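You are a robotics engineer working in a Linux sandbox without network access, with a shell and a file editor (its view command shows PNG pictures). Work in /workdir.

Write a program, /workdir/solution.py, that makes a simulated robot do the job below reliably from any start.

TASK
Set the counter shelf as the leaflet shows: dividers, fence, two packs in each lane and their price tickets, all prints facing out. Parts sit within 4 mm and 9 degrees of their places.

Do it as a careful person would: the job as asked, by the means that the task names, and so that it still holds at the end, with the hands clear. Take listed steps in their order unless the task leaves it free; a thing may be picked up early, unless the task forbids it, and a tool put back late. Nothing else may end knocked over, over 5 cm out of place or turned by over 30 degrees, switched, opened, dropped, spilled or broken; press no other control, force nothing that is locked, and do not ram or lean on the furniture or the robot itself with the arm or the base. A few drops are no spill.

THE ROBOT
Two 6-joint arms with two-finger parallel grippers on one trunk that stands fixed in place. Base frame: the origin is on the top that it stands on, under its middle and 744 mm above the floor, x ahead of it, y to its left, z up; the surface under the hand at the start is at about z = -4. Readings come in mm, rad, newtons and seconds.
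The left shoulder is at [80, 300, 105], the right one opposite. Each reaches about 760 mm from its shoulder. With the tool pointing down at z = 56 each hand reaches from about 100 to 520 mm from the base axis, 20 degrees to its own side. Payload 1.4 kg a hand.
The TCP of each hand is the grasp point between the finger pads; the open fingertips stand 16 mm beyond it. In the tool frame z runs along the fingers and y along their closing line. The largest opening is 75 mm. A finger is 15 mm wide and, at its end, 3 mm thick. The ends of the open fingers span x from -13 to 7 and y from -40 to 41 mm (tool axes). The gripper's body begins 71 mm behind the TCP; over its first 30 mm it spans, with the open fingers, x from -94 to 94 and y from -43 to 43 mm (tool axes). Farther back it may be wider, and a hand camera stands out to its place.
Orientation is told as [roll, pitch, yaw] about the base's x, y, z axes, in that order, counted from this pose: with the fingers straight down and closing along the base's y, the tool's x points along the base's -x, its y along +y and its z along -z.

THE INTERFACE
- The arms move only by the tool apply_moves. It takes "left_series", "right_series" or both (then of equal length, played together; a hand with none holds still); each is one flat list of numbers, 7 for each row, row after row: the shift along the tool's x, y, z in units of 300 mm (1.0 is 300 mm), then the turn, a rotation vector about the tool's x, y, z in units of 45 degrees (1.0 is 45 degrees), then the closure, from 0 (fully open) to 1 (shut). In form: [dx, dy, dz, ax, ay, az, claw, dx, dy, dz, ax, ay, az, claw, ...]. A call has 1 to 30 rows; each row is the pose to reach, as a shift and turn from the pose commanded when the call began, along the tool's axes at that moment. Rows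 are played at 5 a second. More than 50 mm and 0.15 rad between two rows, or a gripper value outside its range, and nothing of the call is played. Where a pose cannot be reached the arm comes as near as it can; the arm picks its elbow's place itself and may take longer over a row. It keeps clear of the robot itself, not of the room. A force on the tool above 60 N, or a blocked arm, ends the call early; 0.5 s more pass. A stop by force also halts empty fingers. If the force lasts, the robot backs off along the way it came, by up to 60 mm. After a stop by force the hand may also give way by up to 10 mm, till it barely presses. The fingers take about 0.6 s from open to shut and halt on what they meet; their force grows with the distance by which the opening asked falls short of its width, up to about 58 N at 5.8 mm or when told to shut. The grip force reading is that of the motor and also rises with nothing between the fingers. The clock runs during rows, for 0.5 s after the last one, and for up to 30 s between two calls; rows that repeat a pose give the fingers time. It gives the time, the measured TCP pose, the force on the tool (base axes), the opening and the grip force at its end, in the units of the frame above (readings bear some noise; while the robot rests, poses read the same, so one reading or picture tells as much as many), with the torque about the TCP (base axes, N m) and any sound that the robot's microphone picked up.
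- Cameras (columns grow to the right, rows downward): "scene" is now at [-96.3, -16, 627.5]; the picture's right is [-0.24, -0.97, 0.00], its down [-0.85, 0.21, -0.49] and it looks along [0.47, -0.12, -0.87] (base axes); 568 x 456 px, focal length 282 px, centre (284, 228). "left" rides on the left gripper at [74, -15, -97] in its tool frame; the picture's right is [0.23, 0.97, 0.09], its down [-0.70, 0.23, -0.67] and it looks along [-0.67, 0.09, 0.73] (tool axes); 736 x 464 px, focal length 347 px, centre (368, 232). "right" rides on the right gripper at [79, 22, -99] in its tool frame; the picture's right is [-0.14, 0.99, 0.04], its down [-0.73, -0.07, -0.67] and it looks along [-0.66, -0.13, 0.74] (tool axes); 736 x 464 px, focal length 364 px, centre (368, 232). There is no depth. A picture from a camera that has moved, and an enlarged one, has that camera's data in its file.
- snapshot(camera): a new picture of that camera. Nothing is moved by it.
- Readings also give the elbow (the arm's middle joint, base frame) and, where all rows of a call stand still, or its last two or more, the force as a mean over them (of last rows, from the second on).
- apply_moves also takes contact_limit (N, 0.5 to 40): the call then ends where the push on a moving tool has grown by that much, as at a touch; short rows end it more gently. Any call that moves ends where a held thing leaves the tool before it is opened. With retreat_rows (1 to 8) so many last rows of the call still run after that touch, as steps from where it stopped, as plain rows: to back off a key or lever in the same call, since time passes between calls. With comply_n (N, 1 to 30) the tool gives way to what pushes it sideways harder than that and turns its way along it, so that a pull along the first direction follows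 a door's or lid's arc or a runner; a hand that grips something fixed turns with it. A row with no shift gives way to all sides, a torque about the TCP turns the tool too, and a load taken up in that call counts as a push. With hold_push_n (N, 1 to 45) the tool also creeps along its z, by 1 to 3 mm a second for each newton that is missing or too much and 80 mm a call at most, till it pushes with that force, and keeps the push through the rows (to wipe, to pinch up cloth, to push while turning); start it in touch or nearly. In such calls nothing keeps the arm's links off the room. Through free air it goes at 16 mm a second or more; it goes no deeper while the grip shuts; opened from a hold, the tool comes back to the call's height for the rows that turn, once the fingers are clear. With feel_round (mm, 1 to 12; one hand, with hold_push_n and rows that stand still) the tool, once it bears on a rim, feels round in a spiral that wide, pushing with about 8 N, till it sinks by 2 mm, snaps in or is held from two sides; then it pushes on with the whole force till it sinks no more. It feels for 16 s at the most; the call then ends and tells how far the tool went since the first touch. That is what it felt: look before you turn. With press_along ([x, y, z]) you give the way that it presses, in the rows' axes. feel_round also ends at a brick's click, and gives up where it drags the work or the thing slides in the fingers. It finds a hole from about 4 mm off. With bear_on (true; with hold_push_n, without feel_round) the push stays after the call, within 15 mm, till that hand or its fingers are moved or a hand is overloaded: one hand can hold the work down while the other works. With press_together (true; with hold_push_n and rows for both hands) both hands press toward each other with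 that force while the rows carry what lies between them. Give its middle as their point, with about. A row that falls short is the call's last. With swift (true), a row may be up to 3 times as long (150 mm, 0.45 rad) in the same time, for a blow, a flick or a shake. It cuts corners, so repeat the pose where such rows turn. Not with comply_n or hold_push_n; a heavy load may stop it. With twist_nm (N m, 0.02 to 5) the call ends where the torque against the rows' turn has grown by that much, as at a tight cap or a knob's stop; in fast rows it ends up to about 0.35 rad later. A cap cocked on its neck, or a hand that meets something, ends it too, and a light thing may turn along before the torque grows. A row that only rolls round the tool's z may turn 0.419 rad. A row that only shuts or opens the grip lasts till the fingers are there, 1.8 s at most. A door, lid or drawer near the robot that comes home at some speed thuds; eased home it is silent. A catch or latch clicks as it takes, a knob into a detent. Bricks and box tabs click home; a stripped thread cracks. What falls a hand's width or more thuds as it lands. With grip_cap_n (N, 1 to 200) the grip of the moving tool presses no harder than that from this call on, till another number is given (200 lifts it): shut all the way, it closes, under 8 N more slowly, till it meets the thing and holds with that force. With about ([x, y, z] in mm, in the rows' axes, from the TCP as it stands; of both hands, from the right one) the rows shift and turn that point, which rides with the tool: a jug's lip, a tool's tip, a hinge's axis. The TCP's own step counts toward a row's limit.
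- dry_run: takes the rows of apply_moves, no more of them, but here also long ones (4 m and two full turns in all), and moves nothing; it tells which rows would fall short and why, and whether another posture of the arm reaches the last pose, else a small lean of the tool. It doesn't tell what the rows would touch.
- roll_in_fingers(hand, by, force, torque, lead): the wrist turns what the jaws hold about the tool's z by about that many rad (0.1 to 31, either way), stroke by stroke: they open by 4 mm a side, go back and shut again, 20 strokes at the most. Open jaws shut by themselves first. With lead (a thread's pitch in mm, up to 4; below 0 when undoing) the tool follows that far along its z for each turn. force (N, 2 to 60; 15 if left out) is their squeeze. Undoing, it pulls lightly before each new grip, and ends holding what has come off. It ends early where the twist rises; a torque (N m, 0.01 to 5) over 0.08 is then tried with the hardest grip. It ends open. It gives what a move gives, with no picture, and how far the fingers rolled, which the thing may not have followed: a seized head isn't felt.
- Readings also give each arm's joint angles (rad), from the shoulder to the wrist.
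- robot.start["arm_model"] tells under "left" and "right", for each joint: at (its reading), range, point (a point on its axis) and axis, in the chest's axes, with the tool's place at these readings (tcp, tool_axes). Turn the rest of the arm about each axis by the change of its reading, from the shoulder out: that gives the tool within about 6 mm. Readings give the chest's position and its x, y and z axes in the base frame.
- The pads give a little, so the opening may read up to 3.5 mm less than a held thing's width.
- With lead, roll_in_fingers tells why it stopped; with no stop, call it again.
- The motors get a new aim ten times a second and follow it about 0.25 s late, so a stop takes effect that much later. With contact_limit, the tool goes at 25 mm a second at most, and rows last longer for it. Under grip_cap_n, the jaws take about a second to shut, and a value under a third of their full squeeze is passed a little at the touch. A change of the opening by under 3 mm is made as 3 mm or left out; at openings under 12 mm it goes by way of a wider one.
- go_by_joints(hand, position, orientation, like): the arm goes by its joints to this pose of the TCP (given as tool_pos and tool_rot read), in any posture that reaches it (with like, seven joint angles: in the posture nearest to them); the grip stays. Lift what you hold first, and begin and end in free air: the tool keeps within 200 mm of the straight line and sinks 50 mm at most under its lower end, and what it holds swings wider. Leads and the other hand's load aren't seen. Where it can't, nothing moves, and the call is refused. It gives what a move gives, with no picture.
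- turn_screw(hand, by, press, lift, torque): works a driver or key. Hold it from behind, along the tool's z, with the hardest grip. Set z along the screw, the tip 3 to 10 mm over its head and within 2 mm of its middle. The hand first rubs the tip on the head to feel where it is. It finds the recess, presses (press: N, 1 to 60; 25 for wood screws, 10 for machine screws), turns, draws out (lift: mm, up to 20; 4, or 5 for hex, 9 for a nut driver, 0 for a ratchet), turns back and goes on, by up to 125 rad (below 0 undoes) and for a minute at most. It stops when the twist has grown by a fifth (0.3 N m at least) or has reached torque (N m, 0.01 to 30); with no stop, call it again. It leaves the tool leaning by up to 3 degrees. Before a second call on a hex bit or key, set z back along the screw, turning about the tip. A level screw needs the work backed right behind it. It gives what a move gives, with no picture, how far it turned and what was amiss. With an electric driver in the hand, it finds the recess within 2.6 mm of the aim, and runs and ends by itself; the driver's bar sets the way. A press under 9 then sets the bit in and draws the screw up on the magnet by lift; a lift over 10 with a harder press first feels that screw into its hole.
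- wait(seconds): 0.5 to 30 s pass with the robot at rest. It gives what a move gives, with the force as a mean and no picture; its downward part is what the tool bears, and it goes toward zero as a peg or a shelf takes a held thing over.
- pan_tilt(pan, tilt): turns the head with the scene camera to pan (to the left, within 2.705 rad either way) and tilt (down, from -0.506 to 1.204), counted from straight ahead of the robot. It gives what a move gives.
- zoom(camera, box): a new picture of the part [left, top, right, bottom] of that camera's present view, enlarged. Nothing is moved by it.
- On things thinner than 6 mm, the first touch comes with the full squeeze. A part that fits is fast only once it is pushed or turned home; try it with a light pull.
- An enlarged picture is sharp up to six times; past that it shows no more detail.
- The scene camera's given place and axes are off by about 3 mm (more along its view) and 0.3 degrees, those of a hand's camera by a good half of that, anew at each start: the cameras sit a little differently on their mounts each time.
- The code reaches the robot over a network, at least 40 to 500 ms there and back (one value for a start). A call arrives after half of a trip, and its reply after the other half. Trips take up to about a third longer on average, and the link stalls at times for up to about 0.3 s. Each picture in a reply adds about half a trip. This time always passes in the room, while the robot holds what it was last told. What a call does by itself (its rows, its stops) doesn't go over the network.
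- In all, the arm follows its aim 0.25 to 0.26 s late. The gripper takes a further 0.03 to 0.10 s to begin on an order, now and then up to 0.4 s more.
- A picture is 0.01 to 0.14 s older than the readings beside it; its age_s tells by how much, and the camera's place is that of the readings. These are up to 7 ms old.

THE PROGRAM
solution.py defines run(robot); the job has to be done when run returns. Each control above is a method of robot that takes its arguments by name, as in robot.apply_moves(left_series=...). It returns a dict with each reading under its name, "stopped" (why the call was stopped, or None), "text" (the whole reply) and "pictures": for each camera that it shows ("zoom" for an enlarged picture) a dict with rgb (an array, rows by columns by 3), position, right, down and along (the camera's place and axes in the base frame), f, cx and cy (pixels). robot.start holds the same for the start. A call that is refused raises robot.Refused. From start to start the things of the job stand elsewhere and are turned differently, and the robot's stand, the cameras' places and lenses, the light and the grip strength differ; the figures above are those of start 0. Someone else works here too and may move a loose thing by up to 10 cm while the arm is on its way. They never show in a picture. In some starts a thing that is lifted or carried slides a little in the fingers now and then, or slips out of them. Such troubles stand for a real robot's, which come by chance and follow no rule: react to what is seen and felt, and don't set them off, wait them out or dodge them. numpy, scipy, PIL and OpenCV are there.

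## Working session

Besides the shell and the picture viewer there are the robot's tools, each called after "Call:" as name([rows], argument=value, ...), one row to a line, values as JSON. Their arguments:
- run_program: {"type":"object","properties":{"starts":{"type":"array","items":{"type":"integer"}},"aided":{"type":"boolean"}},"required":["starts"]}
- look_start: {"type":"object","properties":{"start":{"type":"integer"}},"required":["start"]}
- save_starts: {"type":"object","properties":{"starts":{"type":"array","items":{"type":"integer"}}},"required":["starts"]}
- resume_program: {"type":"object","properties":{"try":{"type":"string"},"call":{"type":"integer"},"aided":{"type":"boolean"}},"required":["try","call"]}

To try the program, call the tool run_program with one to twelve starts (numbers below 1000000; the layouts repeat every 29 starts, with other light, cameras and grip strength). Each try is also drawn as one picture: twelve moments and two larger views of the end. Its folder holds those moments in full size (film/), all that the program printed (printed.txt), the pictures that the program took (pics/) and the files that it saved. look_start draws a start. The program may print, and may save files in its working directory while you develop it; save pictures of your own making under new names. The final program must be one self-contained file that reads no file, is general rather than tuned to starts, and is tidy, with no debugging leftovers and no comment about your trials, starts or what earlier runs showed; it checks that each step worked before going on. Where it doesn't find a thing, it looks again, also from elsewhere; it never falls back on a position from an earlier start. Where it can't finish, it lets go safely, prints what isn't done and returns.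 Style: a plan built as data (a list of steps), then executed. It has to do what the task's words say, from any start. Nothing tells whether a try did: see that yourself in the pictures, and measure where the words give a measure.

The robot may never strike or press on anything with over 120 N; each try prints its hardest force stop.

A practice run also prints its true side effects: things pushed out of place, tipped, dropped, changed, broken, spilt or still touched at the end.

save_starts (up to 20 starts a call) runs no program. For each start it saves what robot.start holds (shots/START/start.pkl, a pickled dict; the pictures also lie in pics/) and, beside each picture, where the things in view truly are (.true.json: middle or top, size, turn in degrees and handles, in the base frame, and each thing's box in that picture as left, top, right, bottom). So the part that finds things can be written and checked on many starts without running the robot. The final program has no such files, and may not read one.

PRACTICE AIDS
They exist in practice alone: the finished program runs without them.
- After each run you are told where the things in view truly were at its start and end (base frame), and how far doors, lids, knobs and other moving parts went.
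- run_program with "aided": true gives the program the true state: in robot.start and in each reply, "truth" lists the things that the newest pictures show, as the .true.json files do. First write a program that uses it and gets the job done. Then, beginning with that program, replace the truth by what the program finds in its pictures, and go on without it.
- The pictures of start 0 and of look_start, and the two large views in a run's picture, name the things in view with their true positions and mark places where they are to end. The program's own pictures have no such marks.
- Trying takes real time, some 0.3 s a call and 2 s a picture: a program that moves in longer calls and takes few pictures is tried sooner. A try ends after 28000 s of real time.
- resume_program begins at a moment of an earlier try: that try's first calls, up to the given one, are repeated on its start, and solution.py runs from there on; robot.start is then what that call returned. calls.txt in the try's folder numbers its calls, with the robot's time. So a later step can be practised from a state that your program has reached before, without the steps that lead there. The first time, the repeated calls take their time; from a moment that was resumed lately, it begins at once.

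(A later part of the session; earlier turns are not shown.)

```bash
cd /workdir && cat src/45_world.py src/74_scout.py
```

```text
# ---------------------------------------------------------------------------
# What is known of the table
# ---------------------------------------------------------------------------

# The least merit of a find, and between which distances from the shelf it is looked for.
SOUGHT = {"pack": (0.6, 0, 700), "sign": (0.25, 320, 800), "fence": (0.45, 0, 500), "divider": (0.55, 0, 480),
          "ticket": (0.55, 0, 500)}
CLUTTER_CELLS, CLUTTER_HEIGHT, RACK_LENGTH = 10, 45.0, 130.0


class World:
    def __init__(self):
        self.shelf, self.leaflet, self.sign, self.lanes = Thing("shelf"), Thing("leaflet"), Thing("sign"), None
        self.parts = [Thing("divider") for _ in range(3)] + [Thing("fence")]
        self.parts += [Thing(kind, colour) for kind in ("pack", "pack", "ticket") for colour in COLOURS]
        self.walls = self.clutter = Boxes()
        self.bare, self.taken, self.racks = (np.zeros(GRID.shape[:2], bool) for _ in range(3))

    @property
    def known(self):
        return [thing for thing in (self.shelf, self.leaflet, self.sign, *self.parts) if thing.at is not None]

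    @property
    def missing(self):
        return [part for part in self.parts if part.at is None]

    @property
    def loose(self):
        return [part for part in self.parts if part.at is not None and part.seat is None]

    @property
    def seated(self):
        return [part for part in self.parts if part.seat is not None]

    @property
    def loose_plates(self):
        return [part for part in self.loose if part.kind != "pack"]

    def scenery(self, things):
        """The edges of these things as one shape, with all known things to hide them."""
        rows, count = [], 0
        for thing in things:
            rows.append(thing.shape.placed_rows(thing.at, thing.scale))
            rows[-1][:, 12] += count * (rows[-1][:, 12] >= 0)
            count += len(thing.shape.body)
        return Shape(bodies(things) + bodies(self.known, things), np.vstack(rows))

    def balance(self, view):
        """Set the view's white by the table."""
        points = level(TABLE, 10)[10:32, 25:80].reshape(-1, 3)
        view.balance(points[view.sees(points, bodies(self.parts))])
        return view

    def move_shelf(self, at):
        self.shelf.at = at
        for part in self.seated:
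            part.at = at @ part.seat

    def seat_of(self, at):
        """This pose in the shelf's frame, or None if it lies outside the shelf."""
        seat = inverse(self.shelf.at) @ at
        return seat if np.all(np.abs(seat[:2, 3]) < self.shelf.half[:2]) else None

    def put(self, part, at):
        """Note where a part rests; with None, that it is in a hand or lost."""
        part.last, part.at, part.seat = part.at, at, None if at is None else self.seat_of(at)

    def lose(self, part):
        """Note that a part is not where it was thought to be."""
        part.not_at.append(part.at)
        self.put(part, None)

    def free_poses(self, part, rest, shunned):
        """Poses in which the part can rest so on bare table, each with the space that is left round it."""
        half = np.abs(rest) @ part.half
        free = ndimage.binary_closing(self.bare, iterations=2) & ~self.taken
        free &= ~shadow(bodies(self.known, [part]) + self.clutter + shunned, TABLE)
        space = CELL * ndimage.distance_transform_edt(free)
        spots, out = GRID[::8, ::8][space[::8, ::8] > 10], []
        outline = np.array([(x, y, 0) for x in np.linspace(-1, 1, 9) for y in (-1, 1)]) * half
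        for turn in map(rot_z, np.arange(12) * math.pi / 6):
            cells = (spots[:, None] + (outline @ turn.T)[:, :2] - GRID[0, 0]) / CELL
            left = ndimage.map_coordinates(space, cells.transpose(2, 0, 1), order=0).min(axis=1)
            good, left, chosen = spots[left > 10], left[left > 10], set()
            stretch = [np.abs(np.linalg.norm(good - base[:2], axis=1) - 300) for base in ARM_BASE.values()]
            for awkward in (*stretch, np.maximum(*stretch)):
                order = np.argsort(awkward / 100 + 25 / left)
                chosen.update(order[apart(good[order], 60, 8)])
            out += [(pose((*good[k], TABLE + half[2]), turn @ rest), left[k]) for k in chosen]
        return out

    def take_in_fixtures(self, view, overview):
        """Find the shelf, the leaflet and the walls, as far as they are not known."""
        if not self.lanes:
            fit = find_shelf(view, self.shelf)
            if fit:
                self.move_shelf(fit.at)
                for thing in (self.shelf, *self.parts):
                    thing.scale = fit.scale
        if self.shelf.at is not None and not self.lanes:
            leaflet, self.lanes = find_leaflet(view, overview, self.shelf)
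            if leaflet:
                self.leaflet = leaflet
                self.walls = find_walls(overview, leaflet, bodies(self.known))

    def take_in_parts(self, view):
        """Find in this view what is missing, and note which way the parts face and where the table is bare."""
        wanted, distance = self.missing, np.linalg.norm(GRID - self.shelf.at[:2, 3], axis=-1)
        for kind, (least, near, far) in SOUGHT.items():
            region = ~shadow(self.walls, TABLE) & (distance >= near) & (distance < far)
            self.seek(view, kind, least, region)
            fellows = [plate for plate in self.loose_plates if plate.kind == kind]
            self.seek(view, kind, least, shadow(bodies(fellows).grown(90), TABLE) if fellows else region)
        self.note_facing(view, wanted)
        self.note_table(view)

    def take_in_fallen(self, part, at):
        """Note a part that was found with any face up."""
        if at[2, 2] < -0.7:
            at = at @ HEADSTAND
        if np.linalg.norm(lean_of(at)) < 0.08:
            at = pose(at[:3, 3], rot_of(lean_of(at)) @ at[:3, :3])
        self.put(part, at)
        self.taken &= self.racks | ~shadow(part.body().grown(30), TABLE)
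        self.note_clutter()

    def seek(self, view, kind, least, region):
        wanted = [each for each in (self.sign, *self.parts) if each.kind == kind and each.at is None]
        foot = TABLE + RACK_FLOOR * self.shelf.scale * (kind != "pack")
        finds = [(*find, colour) for colour, thing in {each.colour: each for each in wanted}.items()
                 for find in find_parts(view, thing, foot, self.known, region)]
        for merit, hue, at, colour in sorted(finds, key=lambda find: -find[0]):
            thing = next((each for each in wanted if each.colour == colour and each.at is None), None)
            if thing and merit - 0.25 * self.doubts(thing, at) > least and self.could_be(thing, at, hue):
                for plate in self.loose_plates if kind == "pack" else ():
                    if plate.body().clearance(thing.body(at), 9)[0] < 1:
                        plate.at = plate.hue = None
                thing.at, thing.hue, thing.front = at, hue, 0.0

    def doubts(self, thing, at):
        """How much speaks against a find: that it was wrong before, or that it isn't in the rack of its kind."""
        strays = any(plate.kind == thing.kind and gap(plate.at, at)[0] > RACK_LENGTH for plate in self.loose_plates)
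        return strays + sum(gap(wrong, at)[0] < 10 for wrong in thing.not_at)

    def could_be(self, thing, at, hue):
        """Whether there is room for the thing here, and its hue goes with those of its kind."""
        for other in self.parts:
            if thing.colour and other.kind == thing.kind and other.hue is not None:
                order = np.sign(COLOURS.index(thing.colour) - COLOURS.index(other.colour))
                if order * (hue - other.hue) < 6 if order else abs(hue - other.hue) > 9:
                    return False
        others = bodies(self.known, self.loose_plates if thing.kind == "pack" else ())
        return thing.body(at).clearance(others + self.walls, 9)[0] > (4 if thing.kind == "divider" else -4)

    def note_facing(self, view, parts):
        for part in parts:
            if part.kind in PRINTED_BANDS and part.at is not None:
                blockers = bodies(self.known, [part])
                part.top += Face(view, part, blockers).top_evidence()
                if part.top < 0:
                    self.put(part, part.at @ HEADSTAND)
                    part.top, part.front = -part.top, 0.0
                part.front += Face(view, part, blockers).front_evidence()
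                if part.front < 0:
                    self.put(part, part.at @ HALF_TURN)
                    part.front = -part.front

    def note_table(self, view):
        points = level(TABLE + 10)
        hidden = shadow(bodies(self.known).grown(6) + view.blockers, TABLE + 10, view.eye)
        seen = view.shows(points) & ~hidden & ~shadow(self.walls.grown(25), TABLE) & (GRID[..., 0] > 40)
        seen &= np.linalg.norm(GRID - view.eye[:2], axis=-1) < 1.6 * view.eye[2]
        _, saturation, brightness = view.tint(points)
        self.taken |= seen & ndimage.binary_opening((saturation > 0.3) | (brightness < 0.3))
        self.bare |= seen & (saturation < 0.2) & (ndimage.morphological_gradient(brightness, 2) < 0.1)
        self.bare |= shadow(bodies(part for part in self.parts if part.kind == "pack").grown(8), TABLE)
        self.racks |= shadow(bodies(self.loose_plates).grown(60), TABLE)
        self.note_clutter()

    def note_clutter(self):
        """Stand boxes wherever something unknown is on the table."""
        tiles = [mask.reshape(-1, CLUTTER_CELLS, mask.shape[1] // CLUTTER_CELLS, CLUTTER_CELLS).mean(axis=(1, 3))
                 for mask in (self.taken, self.racks)]
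        side = CELL * CLUTTER_CELLS
        self.clutter = joined(boxes([(x, x + side), (y, y + side), (TABLE, TABLE + height)]) for (x, y), height in zip(
            GRID[::CLUTTER_CELLS, ::CLUTTER_CELLS][tiles[0] > 0.1],
            np.where(tiles[1] > 0, RACK_TOP * self.shelf.scale, CLUTTER_HEIGHT)[tiles[0] > 0.1]))


# ---------------------------------------------------------------------------
# Going about and looking round
# ---------------------------------------------------------------------------

ENOUGH_SIGHTINGS, SURE = 5, 0.7
# The share of a part's edges that must show for it to be taken as seen.
LEAST_SUPPORT = {"pack": 0.6, "ticket": 0.55, "fence": 0.45, "divider": 0.3}


class Scout:
    """Moves the arms through free air, and keeps what is known of the table up to date."""

    def __init__(self, robot):
        self.rig, self.world = Rig(robot), World()
        self.random = np.random.default_rng(0)
        self.unseen = np.ones(GRID[::10, ::10].shape[:2])
        self.given_up = []  # the parts that the last survey didn't find

    def go(self, arm, goal, margin=24.0):
        """Take one arm to a posture; the other one is parked first."""
        for other in self.rig.arms:
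            if other is not arm and goal is not PARKED and way_length([other.q, PARKED]) > 40:
                self.go(other, PARKED)
        route = Room(self.world, arm).route(arm.q, goal, arm.opening, arm.load(), margin)
        if route is None:
            raise Setback(f"the {arm.hand} arm finds no free way")
        self.rig.travel(arm, route)

    def arrive(self, arm, goal):
        """Go to a posture among the things. If the shelf looks amiss from there, make way for the scene camera."""
        self.go(arm, goal)
        self.watch_shelf()
        shelf, blockers = self.world.shelf, bodies(self.world.parts) + arm.load().placed(arm.tool()).grown(2.5)
        fit = Fit([self.look(arm)], shelf.shape, shelf.at, shelf.scale, freedom((1, 1, 1)), blockers=blockers).refine()
        if fit.seen > 100 and fit.support < 0.5:
            self.park()
            self.watch_shelf()
            self.go(arm, goal)

    def park(self):
        for arm in self.rig.arms:
            self.go(arm, PARKED)

    def line(self, arm, goal, pivot, step):
        """Postures on the straight way of the tool to a pose. Out of reach, it leans about the pivot (tool frame)."""
        start, postures = arm.tool(), []
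        distance, angle = gap(start, goal)
        for share in np.linspace(0, 1, 2 + int(max(distance, 150 * angle) / step))[1:]:
            tool = between(start @ pose(pivot), goal @ pose(pivot), share)
            postures.append(arm.reach_leaning(tool @ pose(-pivot), tool[:3, 3], 0.4, 0.03))
        if any(q is None for q in postures):
            raise Setback(f"the {arm.hand} arm can't reach")
        return postures

    def survey(self):
        """Find whatever is missing: with the scene camera, and then with the hands' cameras."""
        world = self.world
        self.park()
        for aside in (PARKED, STRETCHED):
            if aside is PARKED or world.missing:
                for arm in self.rig.arms:
                    self.rig.travel(arm, [arm.q, aside])
                view = world.balance(self.rig.sharp_overview())
                world.take_in_fixtures(view, self.rig.overview())
                if world.lanes:
                    self.take_in(view, 0.1)
        for arm in self.rig.arms:
            self.rig.travel(arm, [arm.q, PARKED])
        if not world.lanes:
            raise Setback("the shelf or its leaflet is not to be seen")
        for _ in range(6):
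            if world.missing:
                self.search()
        self.given_up = world.missing

    def take_in(self, view, left):
        self.world.take_in_parts(view)
        points = level(TABLE + 40, 10)
        self.unseen[view.sees(points.reshape(-1, 3), bodies(self.world.known)).reshape(self.unseen.shape)] *= left

    def search(self):
        """Look with a hand's camera where a missing part is likeliest to be."""
        world, points = self.world, level(TABLE + 40, 10)
        weights = self.unseen * np.exp(-(np.linalg.norm(points - world.shelf.at[:3, 3], axis=-1) / 330) ** 2)
        if any(part.kind != "pack" for part in world.missing):
            weights *= 1 + 30 * world.racks[::10, ::10]
        weights[shadow(bodies((world.shelf, world.leaflet)) + world.walls, TABLE)[::10, ::10]] = 0
        weights[points[..., 0] < -60] = 0
        points, weights = points[weights > 0.02 * weights.max()], weights[weights > 0.02 * weights.max()]
        blockers = bodies(world.known)

        def merit(view):
            return weights @ (view.sees(points, blockers, 30) & (np.linalg.norm(points - view.eye, axis=1) < 420))

        self.take_in(self.look(self.go_to_lookout(merit)), 0.05)

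    def hunt(self, part):
        """Look for a lost part round where it was last, from more and more sides, till two finds agree."""
        world, spot, finds = self.world, np.array([*part.last[:2, 3], TABLE + 20]), []
        part.last, part.front, part.top = None, 0.0, 0.0
        self.park()
        views = [world.balance(self.rig.close_view(Boxes(spot, np.eye(3), (BOUNCE, BOUNCE, 20))))]
        for _ in range(5):
            points = part.body(finds).grown(8).corners()[0] if finds else self.random.normal(spot, (80, 80, 0), (60, 3))
            views.append(self.look_anew(points, views))
            merit, at = find_anyhow(views, part, world.known, spot, finds)
            if merit > (0.55 if part.shape.faint else 0.42) and finds and gap(finds[0], at)[0] < 6:
                world.take_in_fallen(part, at)
                break
            finds = [at] if merit > 0.3 else []
        for other in world.loose:
            if gap(other.at, pose(spot))[0] < BOUNCE:
                self.refit(other, views, 1.5)
        for view in views:
            world.note_facing(view, [part])

    def look_anew(self, points, views):
        """A hand's view of these points, from a side from which the earlier views haven't shown them."""
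        blockers = bodies(self.world.known)
        earlier = [(unit(view.eye - points), view.sees(points, blockers)) for view in views]

        def merit(view):
            sights = view.eye - points
            news = np.prod([np.where(seen, np.linalg.norm(unit(sights) - sight, axis=1).clip(max=0.8), 1)
                            for sight, seen in earlier], axis=0)
            return np.mean(view.sees(points, blockers, 40) * news / np.linalg.norm(sights, axis=1))

        return self.look(self.go_to_lookout(merit))

    def view_from(self, arm, q):
        """What the hand's camera would have in view in this posture."""
        return View(self.rig.pictures[arm.hand], arm.camera(q), POLE + fingers_body(arm.opening).placed(arm.tool(q)))

    def lookouts(self, arm, merit):
        """Postures with the hand well above everything, the best first, each with its merit."""
        postures = self.random.uniform((-2, -0.6, 0.9, 0.7, -0.5, -1.9), (2, 0.7, 1.9, 1.45, 0.5, 1.9), (1200, 6))
        out = [(merit(q), q) for q, tool in zip(postures, map(arm.tool, postures))
               if 180 < tool[2, 3] < 280 and tool[2, 2] < -0.6]
        room, margin = Room(self.world, arm), 35 if arm.sightings else 59
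        return ((value, q) for value, q in sorted(out, key=lambda each: -each[0])
                if np.all(room.gaps([q], arm.opening, arm.load()) >= (30, margin, margin - 3, 40, 10)))

    def go_to_lookout(self, merit):
        """Take the arm that can have the best view to where it has it. Returns that arm."""
        def best_of(arm):
            return *next(self.lookouts(arm, lambda q: merit(self.view_from(arm, q))), (-1, READY)), arm

        _, q, arm = max(map(best_of, self.rig.arms), key=lambda each: each[0])
        self.calibrate(arm)
        self.go(arm, q)
        return arm

    def calibrate(self, arm):
        """Let an arm learn where it truly is, by looking at the known things from varied postures."""
        points = self.world.scenery(self.world.known).rows[::12, :3]

        def merit(q):
            view = self.view_from(arm, q)
            return np.sum(view.shows(points, 50) / np.linalg.norm(points - view.eye, axis=1).clip(330) ** 2)

        for _ in range(3 * ENOUGH_SIGHTINGS):
            sightings = arm.sightings
            if sightings >= ENOUGH_SIGHTINGS:
                return
            good = [q for _, q in itertools.islice(self.lookouts(arm, merit), 1 + 10 * sightings)] or [READY]
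            self.go(arm, max(good, key=arm.doubt), 30 if sightings else 50)
            self.watch_shelf()
            self.look(arm)
            if arm.sightings == sightings < 3:
                arm.forget()
        raise Setback(f"the {arm.hand} arm can't tell where it is")

    def look(self, arm):
        """The hand's view, set right by the known things in it."""
        view, world = self.rig.hand_view(arm), self.world
        things = [thing for thing in world.known if arm.sightings < ENOUGH_SIGHTINGS or thing is not world.leaflet]
        arm.locate(view, world.scenery(things), 1.5)
        return world.balance(view)

    def look_at_shelf(self, arm):
        """The hand's view, set right by the shelf above all."""
        view, world = self.look(arm), self.world
        slotted = [part for part in world.seated if part.kind != "pack"]
        if arm.locate(view, world.scenery([world.shelf, *slotted]), 0.3) is False:
            raise Setback("the hand's camera doesn't find the shelf")
        return view

    def watch_shelf(self):
        """Follow the shelf with the scene camera, whose view is returned."""
        world, shelf, before = self.world, self.world.shelf, self.world.shelf.at
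        blockers = bodies(world.parts) + joined(arm.load().placed(arm.tool()) for arm in self.rig.arms)

        def fit_from(at, spread):
            return Fit([view], shelf.shape, at, shelf.scale, spread * freedom((1, 1, 0), (0, 0, 0.005)),
                       blockers=blockers.grown(1.5)).search(500, 2)

        view = self.rig.close_view(shelf.body().grown(10))
        fit = fit_from(before, 2)
        if fit.seen > 150 and fit.support < 0.65:
            view = world.balance(self.rig.close_view(shelf.body().grown(90)))
            guesses = [before @ pose((x, 0, 0)) for x in (0, -LANE_PITCH, LANE_PITCH)]
            fit = max((fit_from(at, 4) for at in guesses + header_guesses(view, shelf, shelf.scale)),
                      key=lambda each: (each.support - 0.3) * each.seen)
            if fit.support < 0.5:
                raise Setback("the scene camera doesn't find the shelf")
        if fit.seen > 150:
            world.move_shelf(fit.at)
        distance, angle = gap(before, shelf.at)
        if distance + 140 * angle > 5:
            raise Setback("the shelf has been moved")
        return view

    def watch_loose_parts(self):
        """Note as missing the coloured parts that the scene camera no longer sees where they stood."""
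        view = self.world.balance(self.rig.overview())
        for part in self.world.loose:
            blockers = bodies(self.world.known, [part])
            if (part.kind == "pack" and view.sees(part.body().corners()[0, 1::2], blockers).all()
                    and paint(view, part, part.at, blockers, 6)[0] < 0.5):
                self.world.put(part, None)

    def refit(self, part, views, spread, guesses=()):
        """Correct a resting part's pose by these views. Returns whether they show it there; None if they can't."""
        blockers, fits = bodies(self.world.known, [part]), []
        rise = 0.3 + spread / 2 * (part.seat is None)
        loose = freedom((spread, spread, rise), (0.005, 0.005, spread / 2 / part.half[0]))
        if np.linalg.norm(lean_of(part.at)) > 0.06:
            loose = tumbling(part, part.at, 0.7 * spread)
        for width, at in itertools.product((1, 3), guesses or [part.at]):
            if width == 1 or max(fit.support for fit in fits) < LEAST_SUPPORT[part.kind] + 0.1:
                fits.append(Fit(views, part.shape, at, part.scale, loose * (width, width, 1, 1, 1, width),
                                blockers=blockers).search(800 * width, 3))
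                fits[-1].support -= 0.04 * (width - 1)
        fit = max(fits, key=lambda each: each.merit)
        if fit.verdict is None:
            return None
        if fit.support < LEAST_SUPPORT[part.kind] or all(paint(view, part, fit.at, blockers, 6)[0] < 0.5 for view in views):
            return False
        self.world.put(part, fit.at)
        return True

    def inspect(self, part):
        """A hand's view from where one of the part's faces is seen best."""
        corners = apply(part.at, SIGNS[1::2] * part.half * (1, 1, 0.3 if part.top > SURE else -0.6))
        blockers = bodies(self.world.known, [part])

        def merit(view):
            eye = apply(inverse(part.at), view.eye)
            return view.sees(corners, blockers, 40).mean() ** 3 * abs(eye[1]) / (eye @ eye)

        return self.look(self.go_to_lookout(merit))

    def check_facing(self, part):
        """Make sure which side of a part is its front, and which its top."""
        for _ in range(4):
            unsure = [each for each in self.world.loose if each.kind in PRINTED_BANDS and min(each.front, each.top) < SURE]
            if part in unsure:
                view = self.inspect(part)
                self.world.note_facing(view, [each for each in unsure if self.refit(each, [view], 1.5)])

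    def review(self):
        """Measure anew where the parts in the shelf are, from above and with the scene camera."""
        world, shelf = self.world, self.world.shelf
        points, blockers = apply(shelf.at, shelf.shape.rows[::12, :3] * shelf.scale), bodies(world.known).grown(-1)

        def merit(view):
            return view.sees(points, blockers, 20).mean() ** 2 / np.linalg.norm(view.eye - shelf.at[:3, 3])

        views = [self.look_at_shelf(self.go_to_lookout(merit))]
        self.park()
        views.append(world.balance(self.watch_shelf()))
        for part in world.seated:
            self.refit(part, views, 2.0 if part.kind == "pack" else 0.5)
```

```bash
cd /workdir && cat src/60_plan.py src/70_rig.py
```

```text
# ---------------------------------------------------------------------------
# Choosing grips and routes
# ---------------------------------------------------------------------------

PARKED = np.array([0, -0.6, 1.5, -0.2, 0, 0])
STRETCHED = np.array([0, 0.2, 0.8, -0.2, 0, 0])
READY = np.array([0, -0.45, 1.5, 1.2, 0, 0])
CARRYING = np.array([0, -0.12, 1.35, 1.45, 0, 0])
FINGERTIP = np.array([0.0, 0.0, 15.0])
# How deep the fingertips go down a part's faces, and how far off its middle.
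GRIP_DEPTHS = {"pack": (22, 16), "divider": (20, 15), "fence": (16,), "ticket": (15, 12)}
GRIP_OFFSETS = {"pack": (0, 9, 22), "divider": (0, 14, 28), "fence": (15, 34), "ticket": (0, 10)}
GRIP_TILTS = np.radians((0, 10, 20, 28, 35, 41, 46, 52))
# How much wider than the part the open fingers stand, at the least and at the most.
LEAST_PLAY, MOST_PLAY = 7.0, 18.0
# How high over its seat a part is clear of what guides it there.
ENTRY_HEIGHT = {"pack": 53.0, "divider": 35.0, "fence": 21.0, "ticket": 16.0}
# With the hand this clear of the robot's own body, there is no need to ask the robot.
SURELY_ALLOWED = 26.0


@dataclass(eq=False)
class Grip:
    tool: np.ndarray  # the tool's pose in the part's frame
    width: float
    cost: float

    def strain(self, part, rest):
        """How awkward the grip is when the part rests so on the table; infinite if the hand comes too low."""
        height = np.abs(rest[2]) @ part.half
        tool = pose(UP * height, rest) @ self.tool
        if (tool[2, 2] > -0.55 or apply(tool, FINGERTIP)[2] < 2 * height - 34
                or gripper_body(self.width).placed(tool).corners()[..., 2].min() < 3):
            return math.inf
        return 6 * (1 + tool[2, 2]) ** 2


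def grips_on(part, rest):
    """The grips from above on a part that rests so."""
    half, out = np.abs(rest) @ part.half, []
    for closing, flip, tilt, offset, depth in itertools.product(
            np.flatnonzero(half[:2] < (32 if part.kind == "pack" else 3)), (-1, 1), {*GRIP_TILTS, *-GRIP_TILTS},
            {side * offset for offset in GRIP_OFFSETS[part.kind] for side in (-1, 1)}, GRIP_DEPTHS[part.kind]):
        y, along = flip * np.eye(3)[closing], np.eye(3)[1 - closing]
        z = along * math.sin(tilt) - UP * math.cos(tilt)
        tip = along * (offset + 7 * math.sin(tilt)) + UP * (half[2] - depth)
        tool = pose(rotation=rest.T) @ pose(tip - FINGERTIP[2] * z, np.column_stack([np.cross(y, z), y, z]))
        cost = 1.5 * tilt ** 2 + abs(offset) / 30 + (GRIP_DEPTHS[part.kind][0] - depth) / 8
        cost += sum(gap(tool, failed.tool)[1] < 0.3 for failed in part.failed_grips)
        if abs(offset) < half[1 - closing] - 8 and part.body(inverse(tool)).clearance(PALM, 4)[0] > 3:
            out.append(Grip(tool, 2 * half[closing], cost))
    return out


class Site:
    """A pose in which a part rests, with the shifts to its entry and to where it hovers clear of its neighbours."""

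    def __init__(self, world, part, at, slant=0.0):
        self.at, self.seat = at, world.seat_of(at)
        self.slant = pose(rotation=rot_x(slant))  # how the hand leans across the part as it takes it
        self.slotted = self.seat is not None and part.kind != "pack"
        self.upper = at[:3, :3] @ rest_of(at)[2]  # the way that its uppermost face looks
        self.level = max(part.body(at).corners()[0] @ self.upper)
        self.foot = np.array([*at[:2, 3], part.body(at).corners()[..., 2].min()])
        self.entry = UP * (17.0 if self.seat is None else ENTRY_HEIGHT[part.kind]) * part.scale
        guides, astray = bodies((world.shelf, *world.seated), [part]), [(-6, -10, 0), (6, -10, 0)] @ world.shelf.at[:3, :3].T
        while self.seat is not None and part.body([shifted(at, self.entry + by) for by in astray]).clearance(guides, 2).min() < 2:
            self.entry += 3 * UP
        ways = np.array([(aside * math.cos(turn), aside * math.sin(turn), up) for up in (8, 22, 40)
                         for aside in (0, 12, 24) for turn in np.arange(8) * math.pi / 4 + yaw_of(at)])
        others = bodies(world.known, [part]) + world.clutter + POLE.grown(8) + joined(map(stand_body, HANDS))
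        start, half, end = (part.body([shifted(at, self.entry + share * way) for way in ways]).clearance(others, 18)
                            for share in (0, 0.5, 1))
        merit = end + 3 * np.minimum(half - start, 0) - 0.12 * ways[:, 2] - 0.25 * np.hypot(*ways[:, :2].T)
        self.hover = self.entry + ways[merit.argmax()]

    def way_out(self, grip, beyond=20.0):
        """The shift that takes the fingertips so far beyond the part."""
        return self.upper * (self.level + beyond - apply(self.at @ grip.tool, FINGERTIP) @ self.upper)

    def postures(self, arm, grip, margin=0.05, lean=0.0):
        """The postures at rest, with the fingers clear of the part, at the entry and hovering; or None."""
        tool, out = self.at @ grip.tool @ self.slant, []
        for shift, pivot in ((0 * UP, self.foot), (self.way_out(grip), apply(tool, FINGERTIP)),
                             (self.entry, self.foot), (self.hover, self.foot)):
            out.append(arm.reach_leaning(shifted(tool, shift), pivot + shift, lean + shift[2] / 260, margin))
            if out[-1] is None:
                return None
        return np.array(out)


class Room:
    """The room that one arm has among the things, the walls and the rest of the robot."""

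    def __init__(self, world, arm, but=()):
        self.arm, other = arm, HANDS[arm.hand == "left"]
        self.things = bodies(world.known, but)
        self.fixed = self.things + world.clutter + world.walls + boxes([(-150, 1000), (-1500, 1500), (-60, TABLE)])
        self.pillars = (POLE + joined(map(pillar_body, HANDS))).placed(pose(arm.errors[8:11]))
        self.robot = POLE.grown(13) + stand_body(other) + arm_body(other, PARKED)

    def gaps(self, postures, opening, load=Boxes()):
        """For each posture, by how much the load, the fingers, the hand, the links and the robot itself are clear."""
        arm, count = self.arm, len(postures)
        gripper, fingers = gripper_body(opening, arm.mount[:3, 3]), 2 * len(FINGER)
        near = (gripper + load).placed([arm.tool(q) for q in postures])
        near = near.clearance(self.fixed + self.pillars, 60).reshape(count, -1)
        links = arm_body(arm.hand, [q + arm.bend(q, arm.errors) for q in postures]).placed(pose(arm.errors[8:11]))
        links = links.clearance(self.fixed + self.robot, 70).reshape(count, -1)
        own = []
        for q, row in zip(postures, near):
            joints, _, tool = chain(arm.hand, q)
            rest = stand_body(arm.hand) + arm_body(arm.hand, q)[:4] + self.robot
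            spaces = (gripper + load).placed(tool).clearance(rest, 40)
            body, camera, held = np.split(spaces, [len(gripper) - 2, len(gripper)])
            row[len(gripper):] = np.minimum(row[len(gripper):], held + 5)
            own.append(min(body.min() + 6, camera.min() + 16, (joints[4] - arm.base) @ rot_z(q[0])[:, 0] - 30))
        return np.column_stack([near[:, len(gripper):].min(axis=1, initial=60), near[:, :fingers].min(axis=1),
                                near[:, fingers:len(gripper)].min(axis=1) - 3, links[:, 2:].min(axis=1) - 15, own])

    def site_cost(self, part, grip, site):
        """How awkward it is to have the part at this site in this grip; infinite if it can't be done."""
        postures, shut = site.postures(self.arm, grip), fingers_body(max(0, grip.width - 4))
        if postures is None or shut.placed(site.at @ grip.tool).clearance(self.things, 1).min() < 0:
            return math.inf
        gaps = self.gaps(postures, grip.width + LEAST_PLAY, part.body(inverse(grip.tool)))
        gaps[:3, 0] = 60
        least = gaps.min(axis=0)
        if least.min() < 0 or not all(self.arm.is_allowed(self.arm, q) for q in postures[gaps[:, 4] < SURELY_ALLOWED]):
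            return math.inf
        outline, eye = part.shape.rows[::12, :3] * part.scale, (grip.tool @ self.arm.mount)[:3, 3]
        hidden = np.mean([self.things.hide(apply(site.at, eye) + shift, apply(site.at, outline) + shift).any(axis=1)
                          for shift in (0 * UP, site.entry)])
        to_limits = np.minimum(postures[0] - Q_LOW, Q_HIGH - postures[0])
        tight = np.concatenate([1 - least / (10, 5, 14, 40, 42), 1 - to_limits / 0.25]).clip(0)
        stretch = (np.linalg.norm(site.at[:2, 3] - self.arm.base[:2]) - 330) / 250
        straight = max(0.0, 0.9 - postures[0, 2]) / 0.3
        return float(2 * tight @ tight + 3 * hidden ** 2 + stretch ** 2 + (1 + 2 * site.slotted) * straight ** 2)

    def exits(self, q):
        """The posture itself, and postures in which the tool has risen from there."""
        tool = self.arm.tool(q)
        shifts = [tool[:3, :3] @ aside * (1, 1, 0) + UP * up for up in (45, 110)
                  for aside in ((0, 0, 0), (40, 0, 0), (-40, 0, 0), (0, 40, 0), (0, -40, 0))]
        risen = [self.arm.reach_leaning(shifted(tool, shift), tool[:3, 3] + shift, 0.6) for shift in shifts]
        swung = [q - by * np.array(joints) for by in (0.25, 0.5) for joints in ((0, 1, 0, 0, 0, 0), (0, 0, 1.4, 0, 0, 0))]
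        return [q, *(each for each in risen + swung if each is not None and np.all(each > Q_LOW + 0.05))]

    def route(self, start, goal, opening, load=Boxes(), margin=24.0):
        """Postures that lead from start to goal clear of everything, or None. Near its ends the way may be narrow."""
        margins = (margin,) * 4 + (SURELY_ALLOWED + 6,)
        ends = self.gaps([start, goal], opening, load)

        @cache
        def clear(a, b, share):
            path = np.linspace(a, b, 2 + int(way_length([a, b]) / 25))
            for some in (path[first::4] for first in (2, 0, 1, 3) if first < len(path)):
                wanted = np.minimum(*(gaps + 0.06 * (np.abs(some - end) @ LEVERS)[:, None]
                                      for gaps, end in zip(ends, (start, goal)))).clip(max=margins)
                if np.any(self.gaps(some, opening, load) < wanted - (1 - share) * np.maximum(wanted, 6)):
                    return False
            return True

        ways = []
        for a, b in itertools.product(self.exits(start), self.exits(goal)):
            ways += [[start, a, *(np.r_[end[0], via[1:5], end[5]] for via in vias for end in (a, b)), b, goal]
                     for vias in ((), (CARRYING,), (READY,), (PARKED,))]
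        for share, way in itertools.product((0.85, 0.45), sorted(ways, key=way_length)):
            legs = [(tuple(a), tuple(b)) for a, b in zip(way, way[1:])]
            if all(clear(*leg, share) for leg in (legs[0], legs[-1], *legs[1:-1])):
                return way
        return None


@dataclass(eq=False)
class Move:
    """A part to be taken in a grip at one site and left at another. A part that is held has no source."""
    arm: Arm
    part: Thing
    grip: Grip
    source: Site
    target: Site
    cost: float

    def present_hold(self, world):
        return [(0.0, Room(world, self.arm), Grip(inverse(self.arm.held()), self.grip.width, 0.0), None)]

    def has_routes(self, world):
        arm, grip = self.arm, self.grip
        take, put = (site.postures(arm, grip) if site else [arm.q] * 4 for site in (self.source, self.target))
        return (Room(world, arm, [self.part]).route(take[3], put[3], grip.width, self.part.body(inverse(grip.tool)))
                and Room(world, arm).route(arm.q, take[1], grip.width + LEAST_PLAY))


def best_of_each_sort(options, part, rest):
    """Of (cost, room, grip, site), the best for each arm, site and rough turn of the tool, if the part is to rest so."""
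    sorts = {}
    weighed = [(option[0] + option[2].strain(part, rest), option) for option in options if option[0] < math.inf]
    for weight, option in sorted(weighed, key=lambda each: each[0]):
        _, room, grip, site = option
        if weight < math.inf:
            sorts.setdefault((room, site, *np.sign(grip.tool[:3, 1:3].round(2)).ravel()), option)
    return list(sorts.values())


def relay_moves(world, part, takes, puts, rest=UPRIGHT, shunned=Boxes()):
    """Moves to a free spot of the table, where the part rests so that it can be taken in a grip of `puts`."""
    takes, puts, guesses = best_of_each_sort(takes, part, rest), best_of_each_sort(puts, part, rest), []

    def rough(option, at):
        cost, room, grip, _ = option
        q = room.arm.reach(at @ grip.tool, 0.2)
        stretch = np.linalg.norm(at[:2, 3] - room.arm.base[:2]) - 330
        return math.inf if q is None else cost + grip.cost + (stretch / 250) ** 2 + 0.1 * q[5] ** 2

    for at, space in world.free_poses(part, rest, shunned) if takes and puts else ():
        pair = [min(((rough(option, at), option) for option in options), key=lambda each: each[0])
                for options in (takes, puts)]
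        guesses.append((pair[0][0] + pair[1][0] + 12 / space, at, pair[0][1], pair[1][1]))
    moves = []
    for guess, at, take, put in sorted(guesses, key=lambda each: each[0])[:60]:
        if guess < math.inf and len(moves) < 8:
            site = Site(world, part, at)
            cost = guess + sum(room.site_cost(part, grip, site) for _, room, grip, _ in (take, put))
            if cost < math.inf:
                moves.append(Move(take[1].arm, part, take[2], take[3], site, cost + (1.5 if part.kind == "pack" else 5)))
    return moves


def first_of(moves):
    return next(filter(None, moves), None)


def best_move(world, moves):
    moves = sorted(moves, key=lambda each: each.cost)[:6]
    return first_of(move for move in moves if move.cost < math.inf and move.has_routes(world))


def ways_to_hold(world, arms, part, site):
    """Each grip of each arm on the part at this site, as (cost, room, grip, site)."""
    return [(room.site_cost(part, grip, site), room, grip, site)
            for room in [Room(world, arm, [part]) for arm in arms] for grip in grips_on(part, rest_of(site.at))]


def ways_to_take(world, arms, part):
    """The ways to hold a part where it is. If all are cramped, the hand may also slant a little."""
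    ways = ways_to_hold(world, arms, part, Site(world, part, part.at))
    for slant in (-0.06, 0.06) if min(way[0] for way in ways) > 2.5 else ():
        ways += [(cost + 0.3, *rest) for cost, *rest in ways_to_hold(world, arms, part, Site(world, part, part.at, slant))]
    return ways


def choose_move(world, arms, parts, seat, begun=None):
    """The best move that brings one of these parts to its seat in the shelf, or to a spot on the way there.

    With a move that is begun, the part stays in its grip.
    """
    moves, options = [], []
    for part in parts:
        targets = [Site(world, part, world.shelf.at @ seat @ turn) for turn in part.likenesses]
        takes = begun.present_hold(world) if begun else ways_to_take(world, arms, part)
        moves += [Move(room.arm, part, grip, source, target, cost + grip.cost + room.site_cost(part, grip, target))
                  for cost, room, grip, source in takes if cost < math.inf for target in targets]
        options.append((part, takes, targets))
    direct = best_move(world, moves)
    if direct and (begun or direct.cost < 3.5):
        return direct
    relay = best_move(world, [move for part, takes, targets in options for move in relay_moves(
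        world, part, takes, [put for target in targets for put in ways_to_hold(world, arms, part, target)])])
    return min(filter(None, (direct, relay)), key=lambda each: each.cost, default=None)


def choose_rolling_move(world, arms, part):
    """A move that stands a fallen part up, or else leaves it where it can be given a quarter turn; or None."""
    if rest_of(part.at) is UPRIGHT:
        return None
    takes, rooms = ways_to_take(world, arms, part), [Room(world, arm, [part]) for arm in arms]

    def moves(rest, onward):
        puts = [(grip.cost + grip.strain(part, onward), room, grip, None) for grip in grips_on(part, rest) for room in rooms]
        return relay_moves(world, part, takes, puts, rest)

    return first_of(best_move(world, [move for rest in rests for move in moves(rest, onward)])
                    for rests, onward in (([UPRIGHT], UPRIGHT), (LYING, UPRIGHT), ([UPSIDE_DOWN], LYING[0])))


def choose_clearing_move(world, arms, part):
    """A move that takes a pack away from beside the part, or None."""
    packs = [each for each in world.loose if each.kind == "pack" and each is not part and gap(each.at, part.at)[0] < 150]
    for pack in sorted(packs, key=lambda each: gap(each.at, part.at)[0]):
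        takes = ways_to_take(world, arms, pack)
        move = best_move(world, relay_moves(world, pack, takes, takes, shunned=boxes([(-130, 130)] * 3).placed(part.at)))
        if move:
            return move
    return None


def choose_way_aside(world, part, takes):
    """The best move that leaves a part on the table, upright if it can be."""
    return first_of(best_move(world, relay_moves(world, part, takes, takes, rest)) for rest in RESTS)


def choose_next_move(world, arms, parts, seat):
    """A move toward having one of these parts at the seat. Whatever is amiss there is dealt with first."""
    place = parts[0].body(world.shelf.at @ seat)
    for other in world.seated:
        if other.body().clearance(place, 1)[0] < -3:
            if other not in parts:
                return choose_way_aside(world, other, ways_to_take(world, arms, other))
            parts = [other]
    groups = [group for group in ([part for part in parts if part.seat is not None], parts) if group]
    return (first_of(choose_move(world, arms, group, seat) for group in groups)
            or first_of(choose(world, arms, part) for choose in (choose_rolling_move, choose_clearing_move) for part in parts))


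# ---------------------------------------------------------------------------
# Driving the robot
# ---------------------------------------------------------------------------

# How far friction lets each joint trail its aim. Shaking the aim by this much brings the joint onto it.
FRICTION = np.array([4, 18, -14, 11, 12, 10]) / 1000
# How far each joint gives under a torque, in rad for each N mm.
COMPLIANCE = 1e-3 / np.array([80, 80, 80, 25, 25, 25])
# The lift, in N, that an arm needs with each kind of part in its hand.
LIFT = {None: 0.3, "pack": 1.2, "divider": 0.5, "fence": 0.7, "ticket": 0.4}
# By how much a squeezed carton widens again when it is let go.
SPRING_BACK = 1.3


class Setback(Exception):
    """Something went otherwise than planned; the job takes stock and tries again."""


class Rig:
    """The robot's controls, in terms of postures and views."""

    def __init__(self, robot):
        self.robot, self.pictures = robot, robot.start["pictures"]
        mounts = [inverse(forward(hand, self.posture_in(robot.start, hand))) @ camera_pose(self.pictures[hand])
                  for hand in HANDS]
        self.arms = [Arm(hand, mount, self.is_allowed) for hand, mount in zip(HANDS, mounts)]
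        self.read(robot.start)
        self.aim = {arm: arm.q for arm in self.arms}
        self.trim = {arm: np.zeros(3) for arm in self.arms}  # a learnt shift in x and y, and a further lift in N
        self.closure = dict.fromkeys(self.arms, 0.0)
        self.adrift = set(self.arms)  # the arms whose aims are only roughly known

    @staticmethod
    def posture_in(reply, hand):
        j, side = reply[f"{hand}_joint angles"], 1 if hand == "left" else -1
        return np.array([-side * j[0], j[1], j[3], j[4], side * (j[5] - math.pi / 2), side * j[6]])

    def read(self, reply):
        for arm in self.arms:
            arm.arrive(self.posture_in(reply, arm.hand))
            arm.opening, arm.grip_force = reply[f"{arm.hand}_gripper_width"], reply[f"{arm.hand}_grasp_force"]
        return reply

    def wake(self, arm):
        """Raise an arm from where it starts, and park it."""
        self.pin(arm, arm.q - (0, 0.12, 0, 0, 0, 0))
        q = self.aim[arm]
        self.travel(arm, [q, np.array([q[0], q[1] - 0.4, 1.25, 1.3, 0, q[5]]), PARKED])

    def pin(self, arm, q):
        """Go by the joints to a posture close by, so that the arm's aim is known exactly."""
        tool = forward(arm.hand, q)
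        position, angles = tool[:3, 3], Rotation.from_matrix(tool[:3, :3] @ TOOL_DOWN).as_euler("xyz")
        with suppress(self.robot.Refused):
            self.read(self.robot.go_by_joints(hand=arm.hand, position=position.tolist(), orientation=angles.tolist()))
            self.aim[arm] = q
            self.adrift.discard(arm)

    def series(self, arm, postures):
        rows, undo = [], inverse(forward(arm.hand, self.aim[arm]))
        for q in postures:
            step = undo @ forward(arm.hand, q)
            rows += [*step[:3, 3] / 300, *vector_of(step[:3, :3]) * 4 / math.pi, self.closure[arm]]
        return {f"{arm.hand}_series": list(map(float, rows))}

    def is_allowed(self, arm, q):
        corners = self.aim[arm], READY, np.r_[q[0], 0.25, 1.6, 1.1, q[4:]], q
        way = [each for a, b in zip(corners, corners[1:]) for each in np.linspace(a, b, 4)[1:]]
        way += [q - FRICTION / 2, q + FRICTION / 2]
        with suppress(self.robot.Refused):
            return "short" not in self.robot.dry_run(**self.series(arm, way))["text"]
        return False

    def play(self, arm, postures, **options):
        for first in range(0, len(postures), 30):
            some = postures[first:first + 30]
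            try:
                reply = self.read(self.robot.apply_moves(**self.series(arm, some), **options))
            except self.robot.Refused as refusal:
                raise Setback(f"a move was refused: {refusal}") from refusal
            ends_short = f" {len(some)} (row" in reply["text"] or way_length([arm.q, some[-1]]) > 15
            trouble = reply["stopped"] or ("out of reach" in reply["text"] and ends_short and "it fell short")
            self.aim[arm] = some[-1]
            if trouble:
                self.aim, self.adrift = {each: each.q for each in self.arms}, set(self.arms)
                raise Setback(f"the {arm.hand} arm: {trouble}")

    def trimmed(self, arm, q):
        """The aim that brings the arm to this posture in spite of its sag."""
        rates, (x, y, lift) = jacobian(arm.hand, q), self.trim[arm]
        shift = np.linalg.lstsq(rates, [x, y, 0, 0, 0, 0], rcond=None)[0].clip(-0.04, 0.04)
        return (q + shift + COMPLIANCE * rates[2] * (lift + LIFT[arm.part and arm.part.kind])).clip(Q_LOW, Q_HIGH)

    def follow(self, arm, postures):
        self.play(arm, [self.trimmed(arm, q) for q in postures])

    def travel(self, arm, corners):
        if arm in self.adrift or np.abs(self.trim[arm][:2]).max() > 2.5:
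            self.trim[arm] *= 0
            self.pin(arm, self.trimmed(arm, arm.q))
        corners = [self.aim[arm], *corners[1:]]
        self.follow(arm, [q for a, b in zip(corners, corners[1:]) for q in steps_between(arm.hand, a, b)])

    def glide(self, arm, postures):
        """Go slowly through these postures, shaking off the joints' friction. Returns how far off the last it rests."""
        strengths = np.r_[np.ones(len(postures)), np.linspace(1.5, 0.45, 8), 0]
        shakes = np.outer(strengths * (-1.0) ** np.arange(len(strengths)), FRICTION)
        self.follow(arm, [*postures, *[postures[-1]] * 9] + shakes)
        return (arm.tool() - arm.tool(postures[-1]))[:3, 3]

    def settle(self, arm, postures):
        """Glide through free air, and learn from how far off the arm came to rest."""
        off = self.glide(arm, postures)
        if np.any(np.abs(off) > (8, 8, 18)):
            self.trim[arm] *= 0
            self.adrift.add(arm)
            raise Setback(f"something holds the {arm.hand} arm back")
        steady = 0.8 * off - 0.5 * off.clip((-1, -1, -2), (1, 1, 2))
        give = COMPLIANCE @ jacobian(arm.hand, arm.q)[2] ** 2
        self.trim[arm] = (self.trim[arm] - steady / (1, 1, give)).clip((-5, -5, -1), (5, 5, 4))

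    def load(self, arm, part, grasp):
        """Note that the closed fingers hold this part."""
        part.press_in(grasp[1, :3], 2 * np.abs(grasp[1, :3]) @ part.half - arm.opening)
        arm.hold(part, grasp)
        self.trim[arm][2] = 0

    def unload(self, arm):
        arm.part.press_in(arm.grasp[1, :3], -SPRING_BACK)
        arm.hold(None)
        self.trim[arm][2] = 0

    def open_to(self, arm, opening, force):
        self.closure[arm] = 1 - min(opening / FULL_OPENING, 1.0)
        self.play(arm, [self.aim[arm]] * 3, grip_cap_n=force)

    def body(self):
        """The robot as it stands now."""
        return POLE + joined(stand_body(arm.hand) + arm_body(arm.hand, arm.q + arm.bend(arm.q, arm.errors)).grown(5)
                             + gripper_body(arm.opening, arm.mount[:3, 3]).placed(arm.tool()).grown(2)
                             for arm in self.arms)

    def hand_view(self, arm):
        picture = self.robot.snapshot(camera=arm.hand)["pictures"][arm.hand]
        fingers = fingers_body(arm.opening).placed(arm.tool()).grown(1.5)
        return View(picture, arm.camera(), fingers + POLE + joined(
            stand_body(each.hand) + arm_body(each.hand, each.q)[:3] for each in self.arms))

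    def zoom(self, corner, share):
        size = np.array(self.pictures["scene"]["rgb"].shape[1::-1])
        box = np.r_[corner * size, (corner + share) * size]
        return self.robot.zoom(camera="scene", box=box.tolist())["pictures"]["zoom"]

    def close_view(self, body):
        """The scene camera's view, enlarged round these boxes."""
        whole = View(self.pictures["scene"])
        places = whole.pixels(body.corners().reshape(-1, 3)) / whole.size
        share = np.clip(np.ptp(places, axis=0).max(), 1 / 6, 1)
        corner = ((places.min(axis=0) + places.max(axis=0) - share) / 2).clip(0, 1 - share)
        return View(self.zoom(corner, share), blockers=self.body())

    def overview(self):
        return View(self.robot.snapshot(camera="scene")["pictures"]["scene"], blockers=self.body())

    def sharp_overview(self):
        """The scene camera's whole view, pieced together from enlarged pictures."""
        tiles = [[self.zoom(np.array([column, row]) / 4, 0.25) for column in range(4)] for row in range(4)]
        pieced = {**tiles[0][0], "rgb": np.vstack([np.hstack([tile["rgb"] for tile in row]) for row in tiles])}
        return View(pieced, blockers=self.body())
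```

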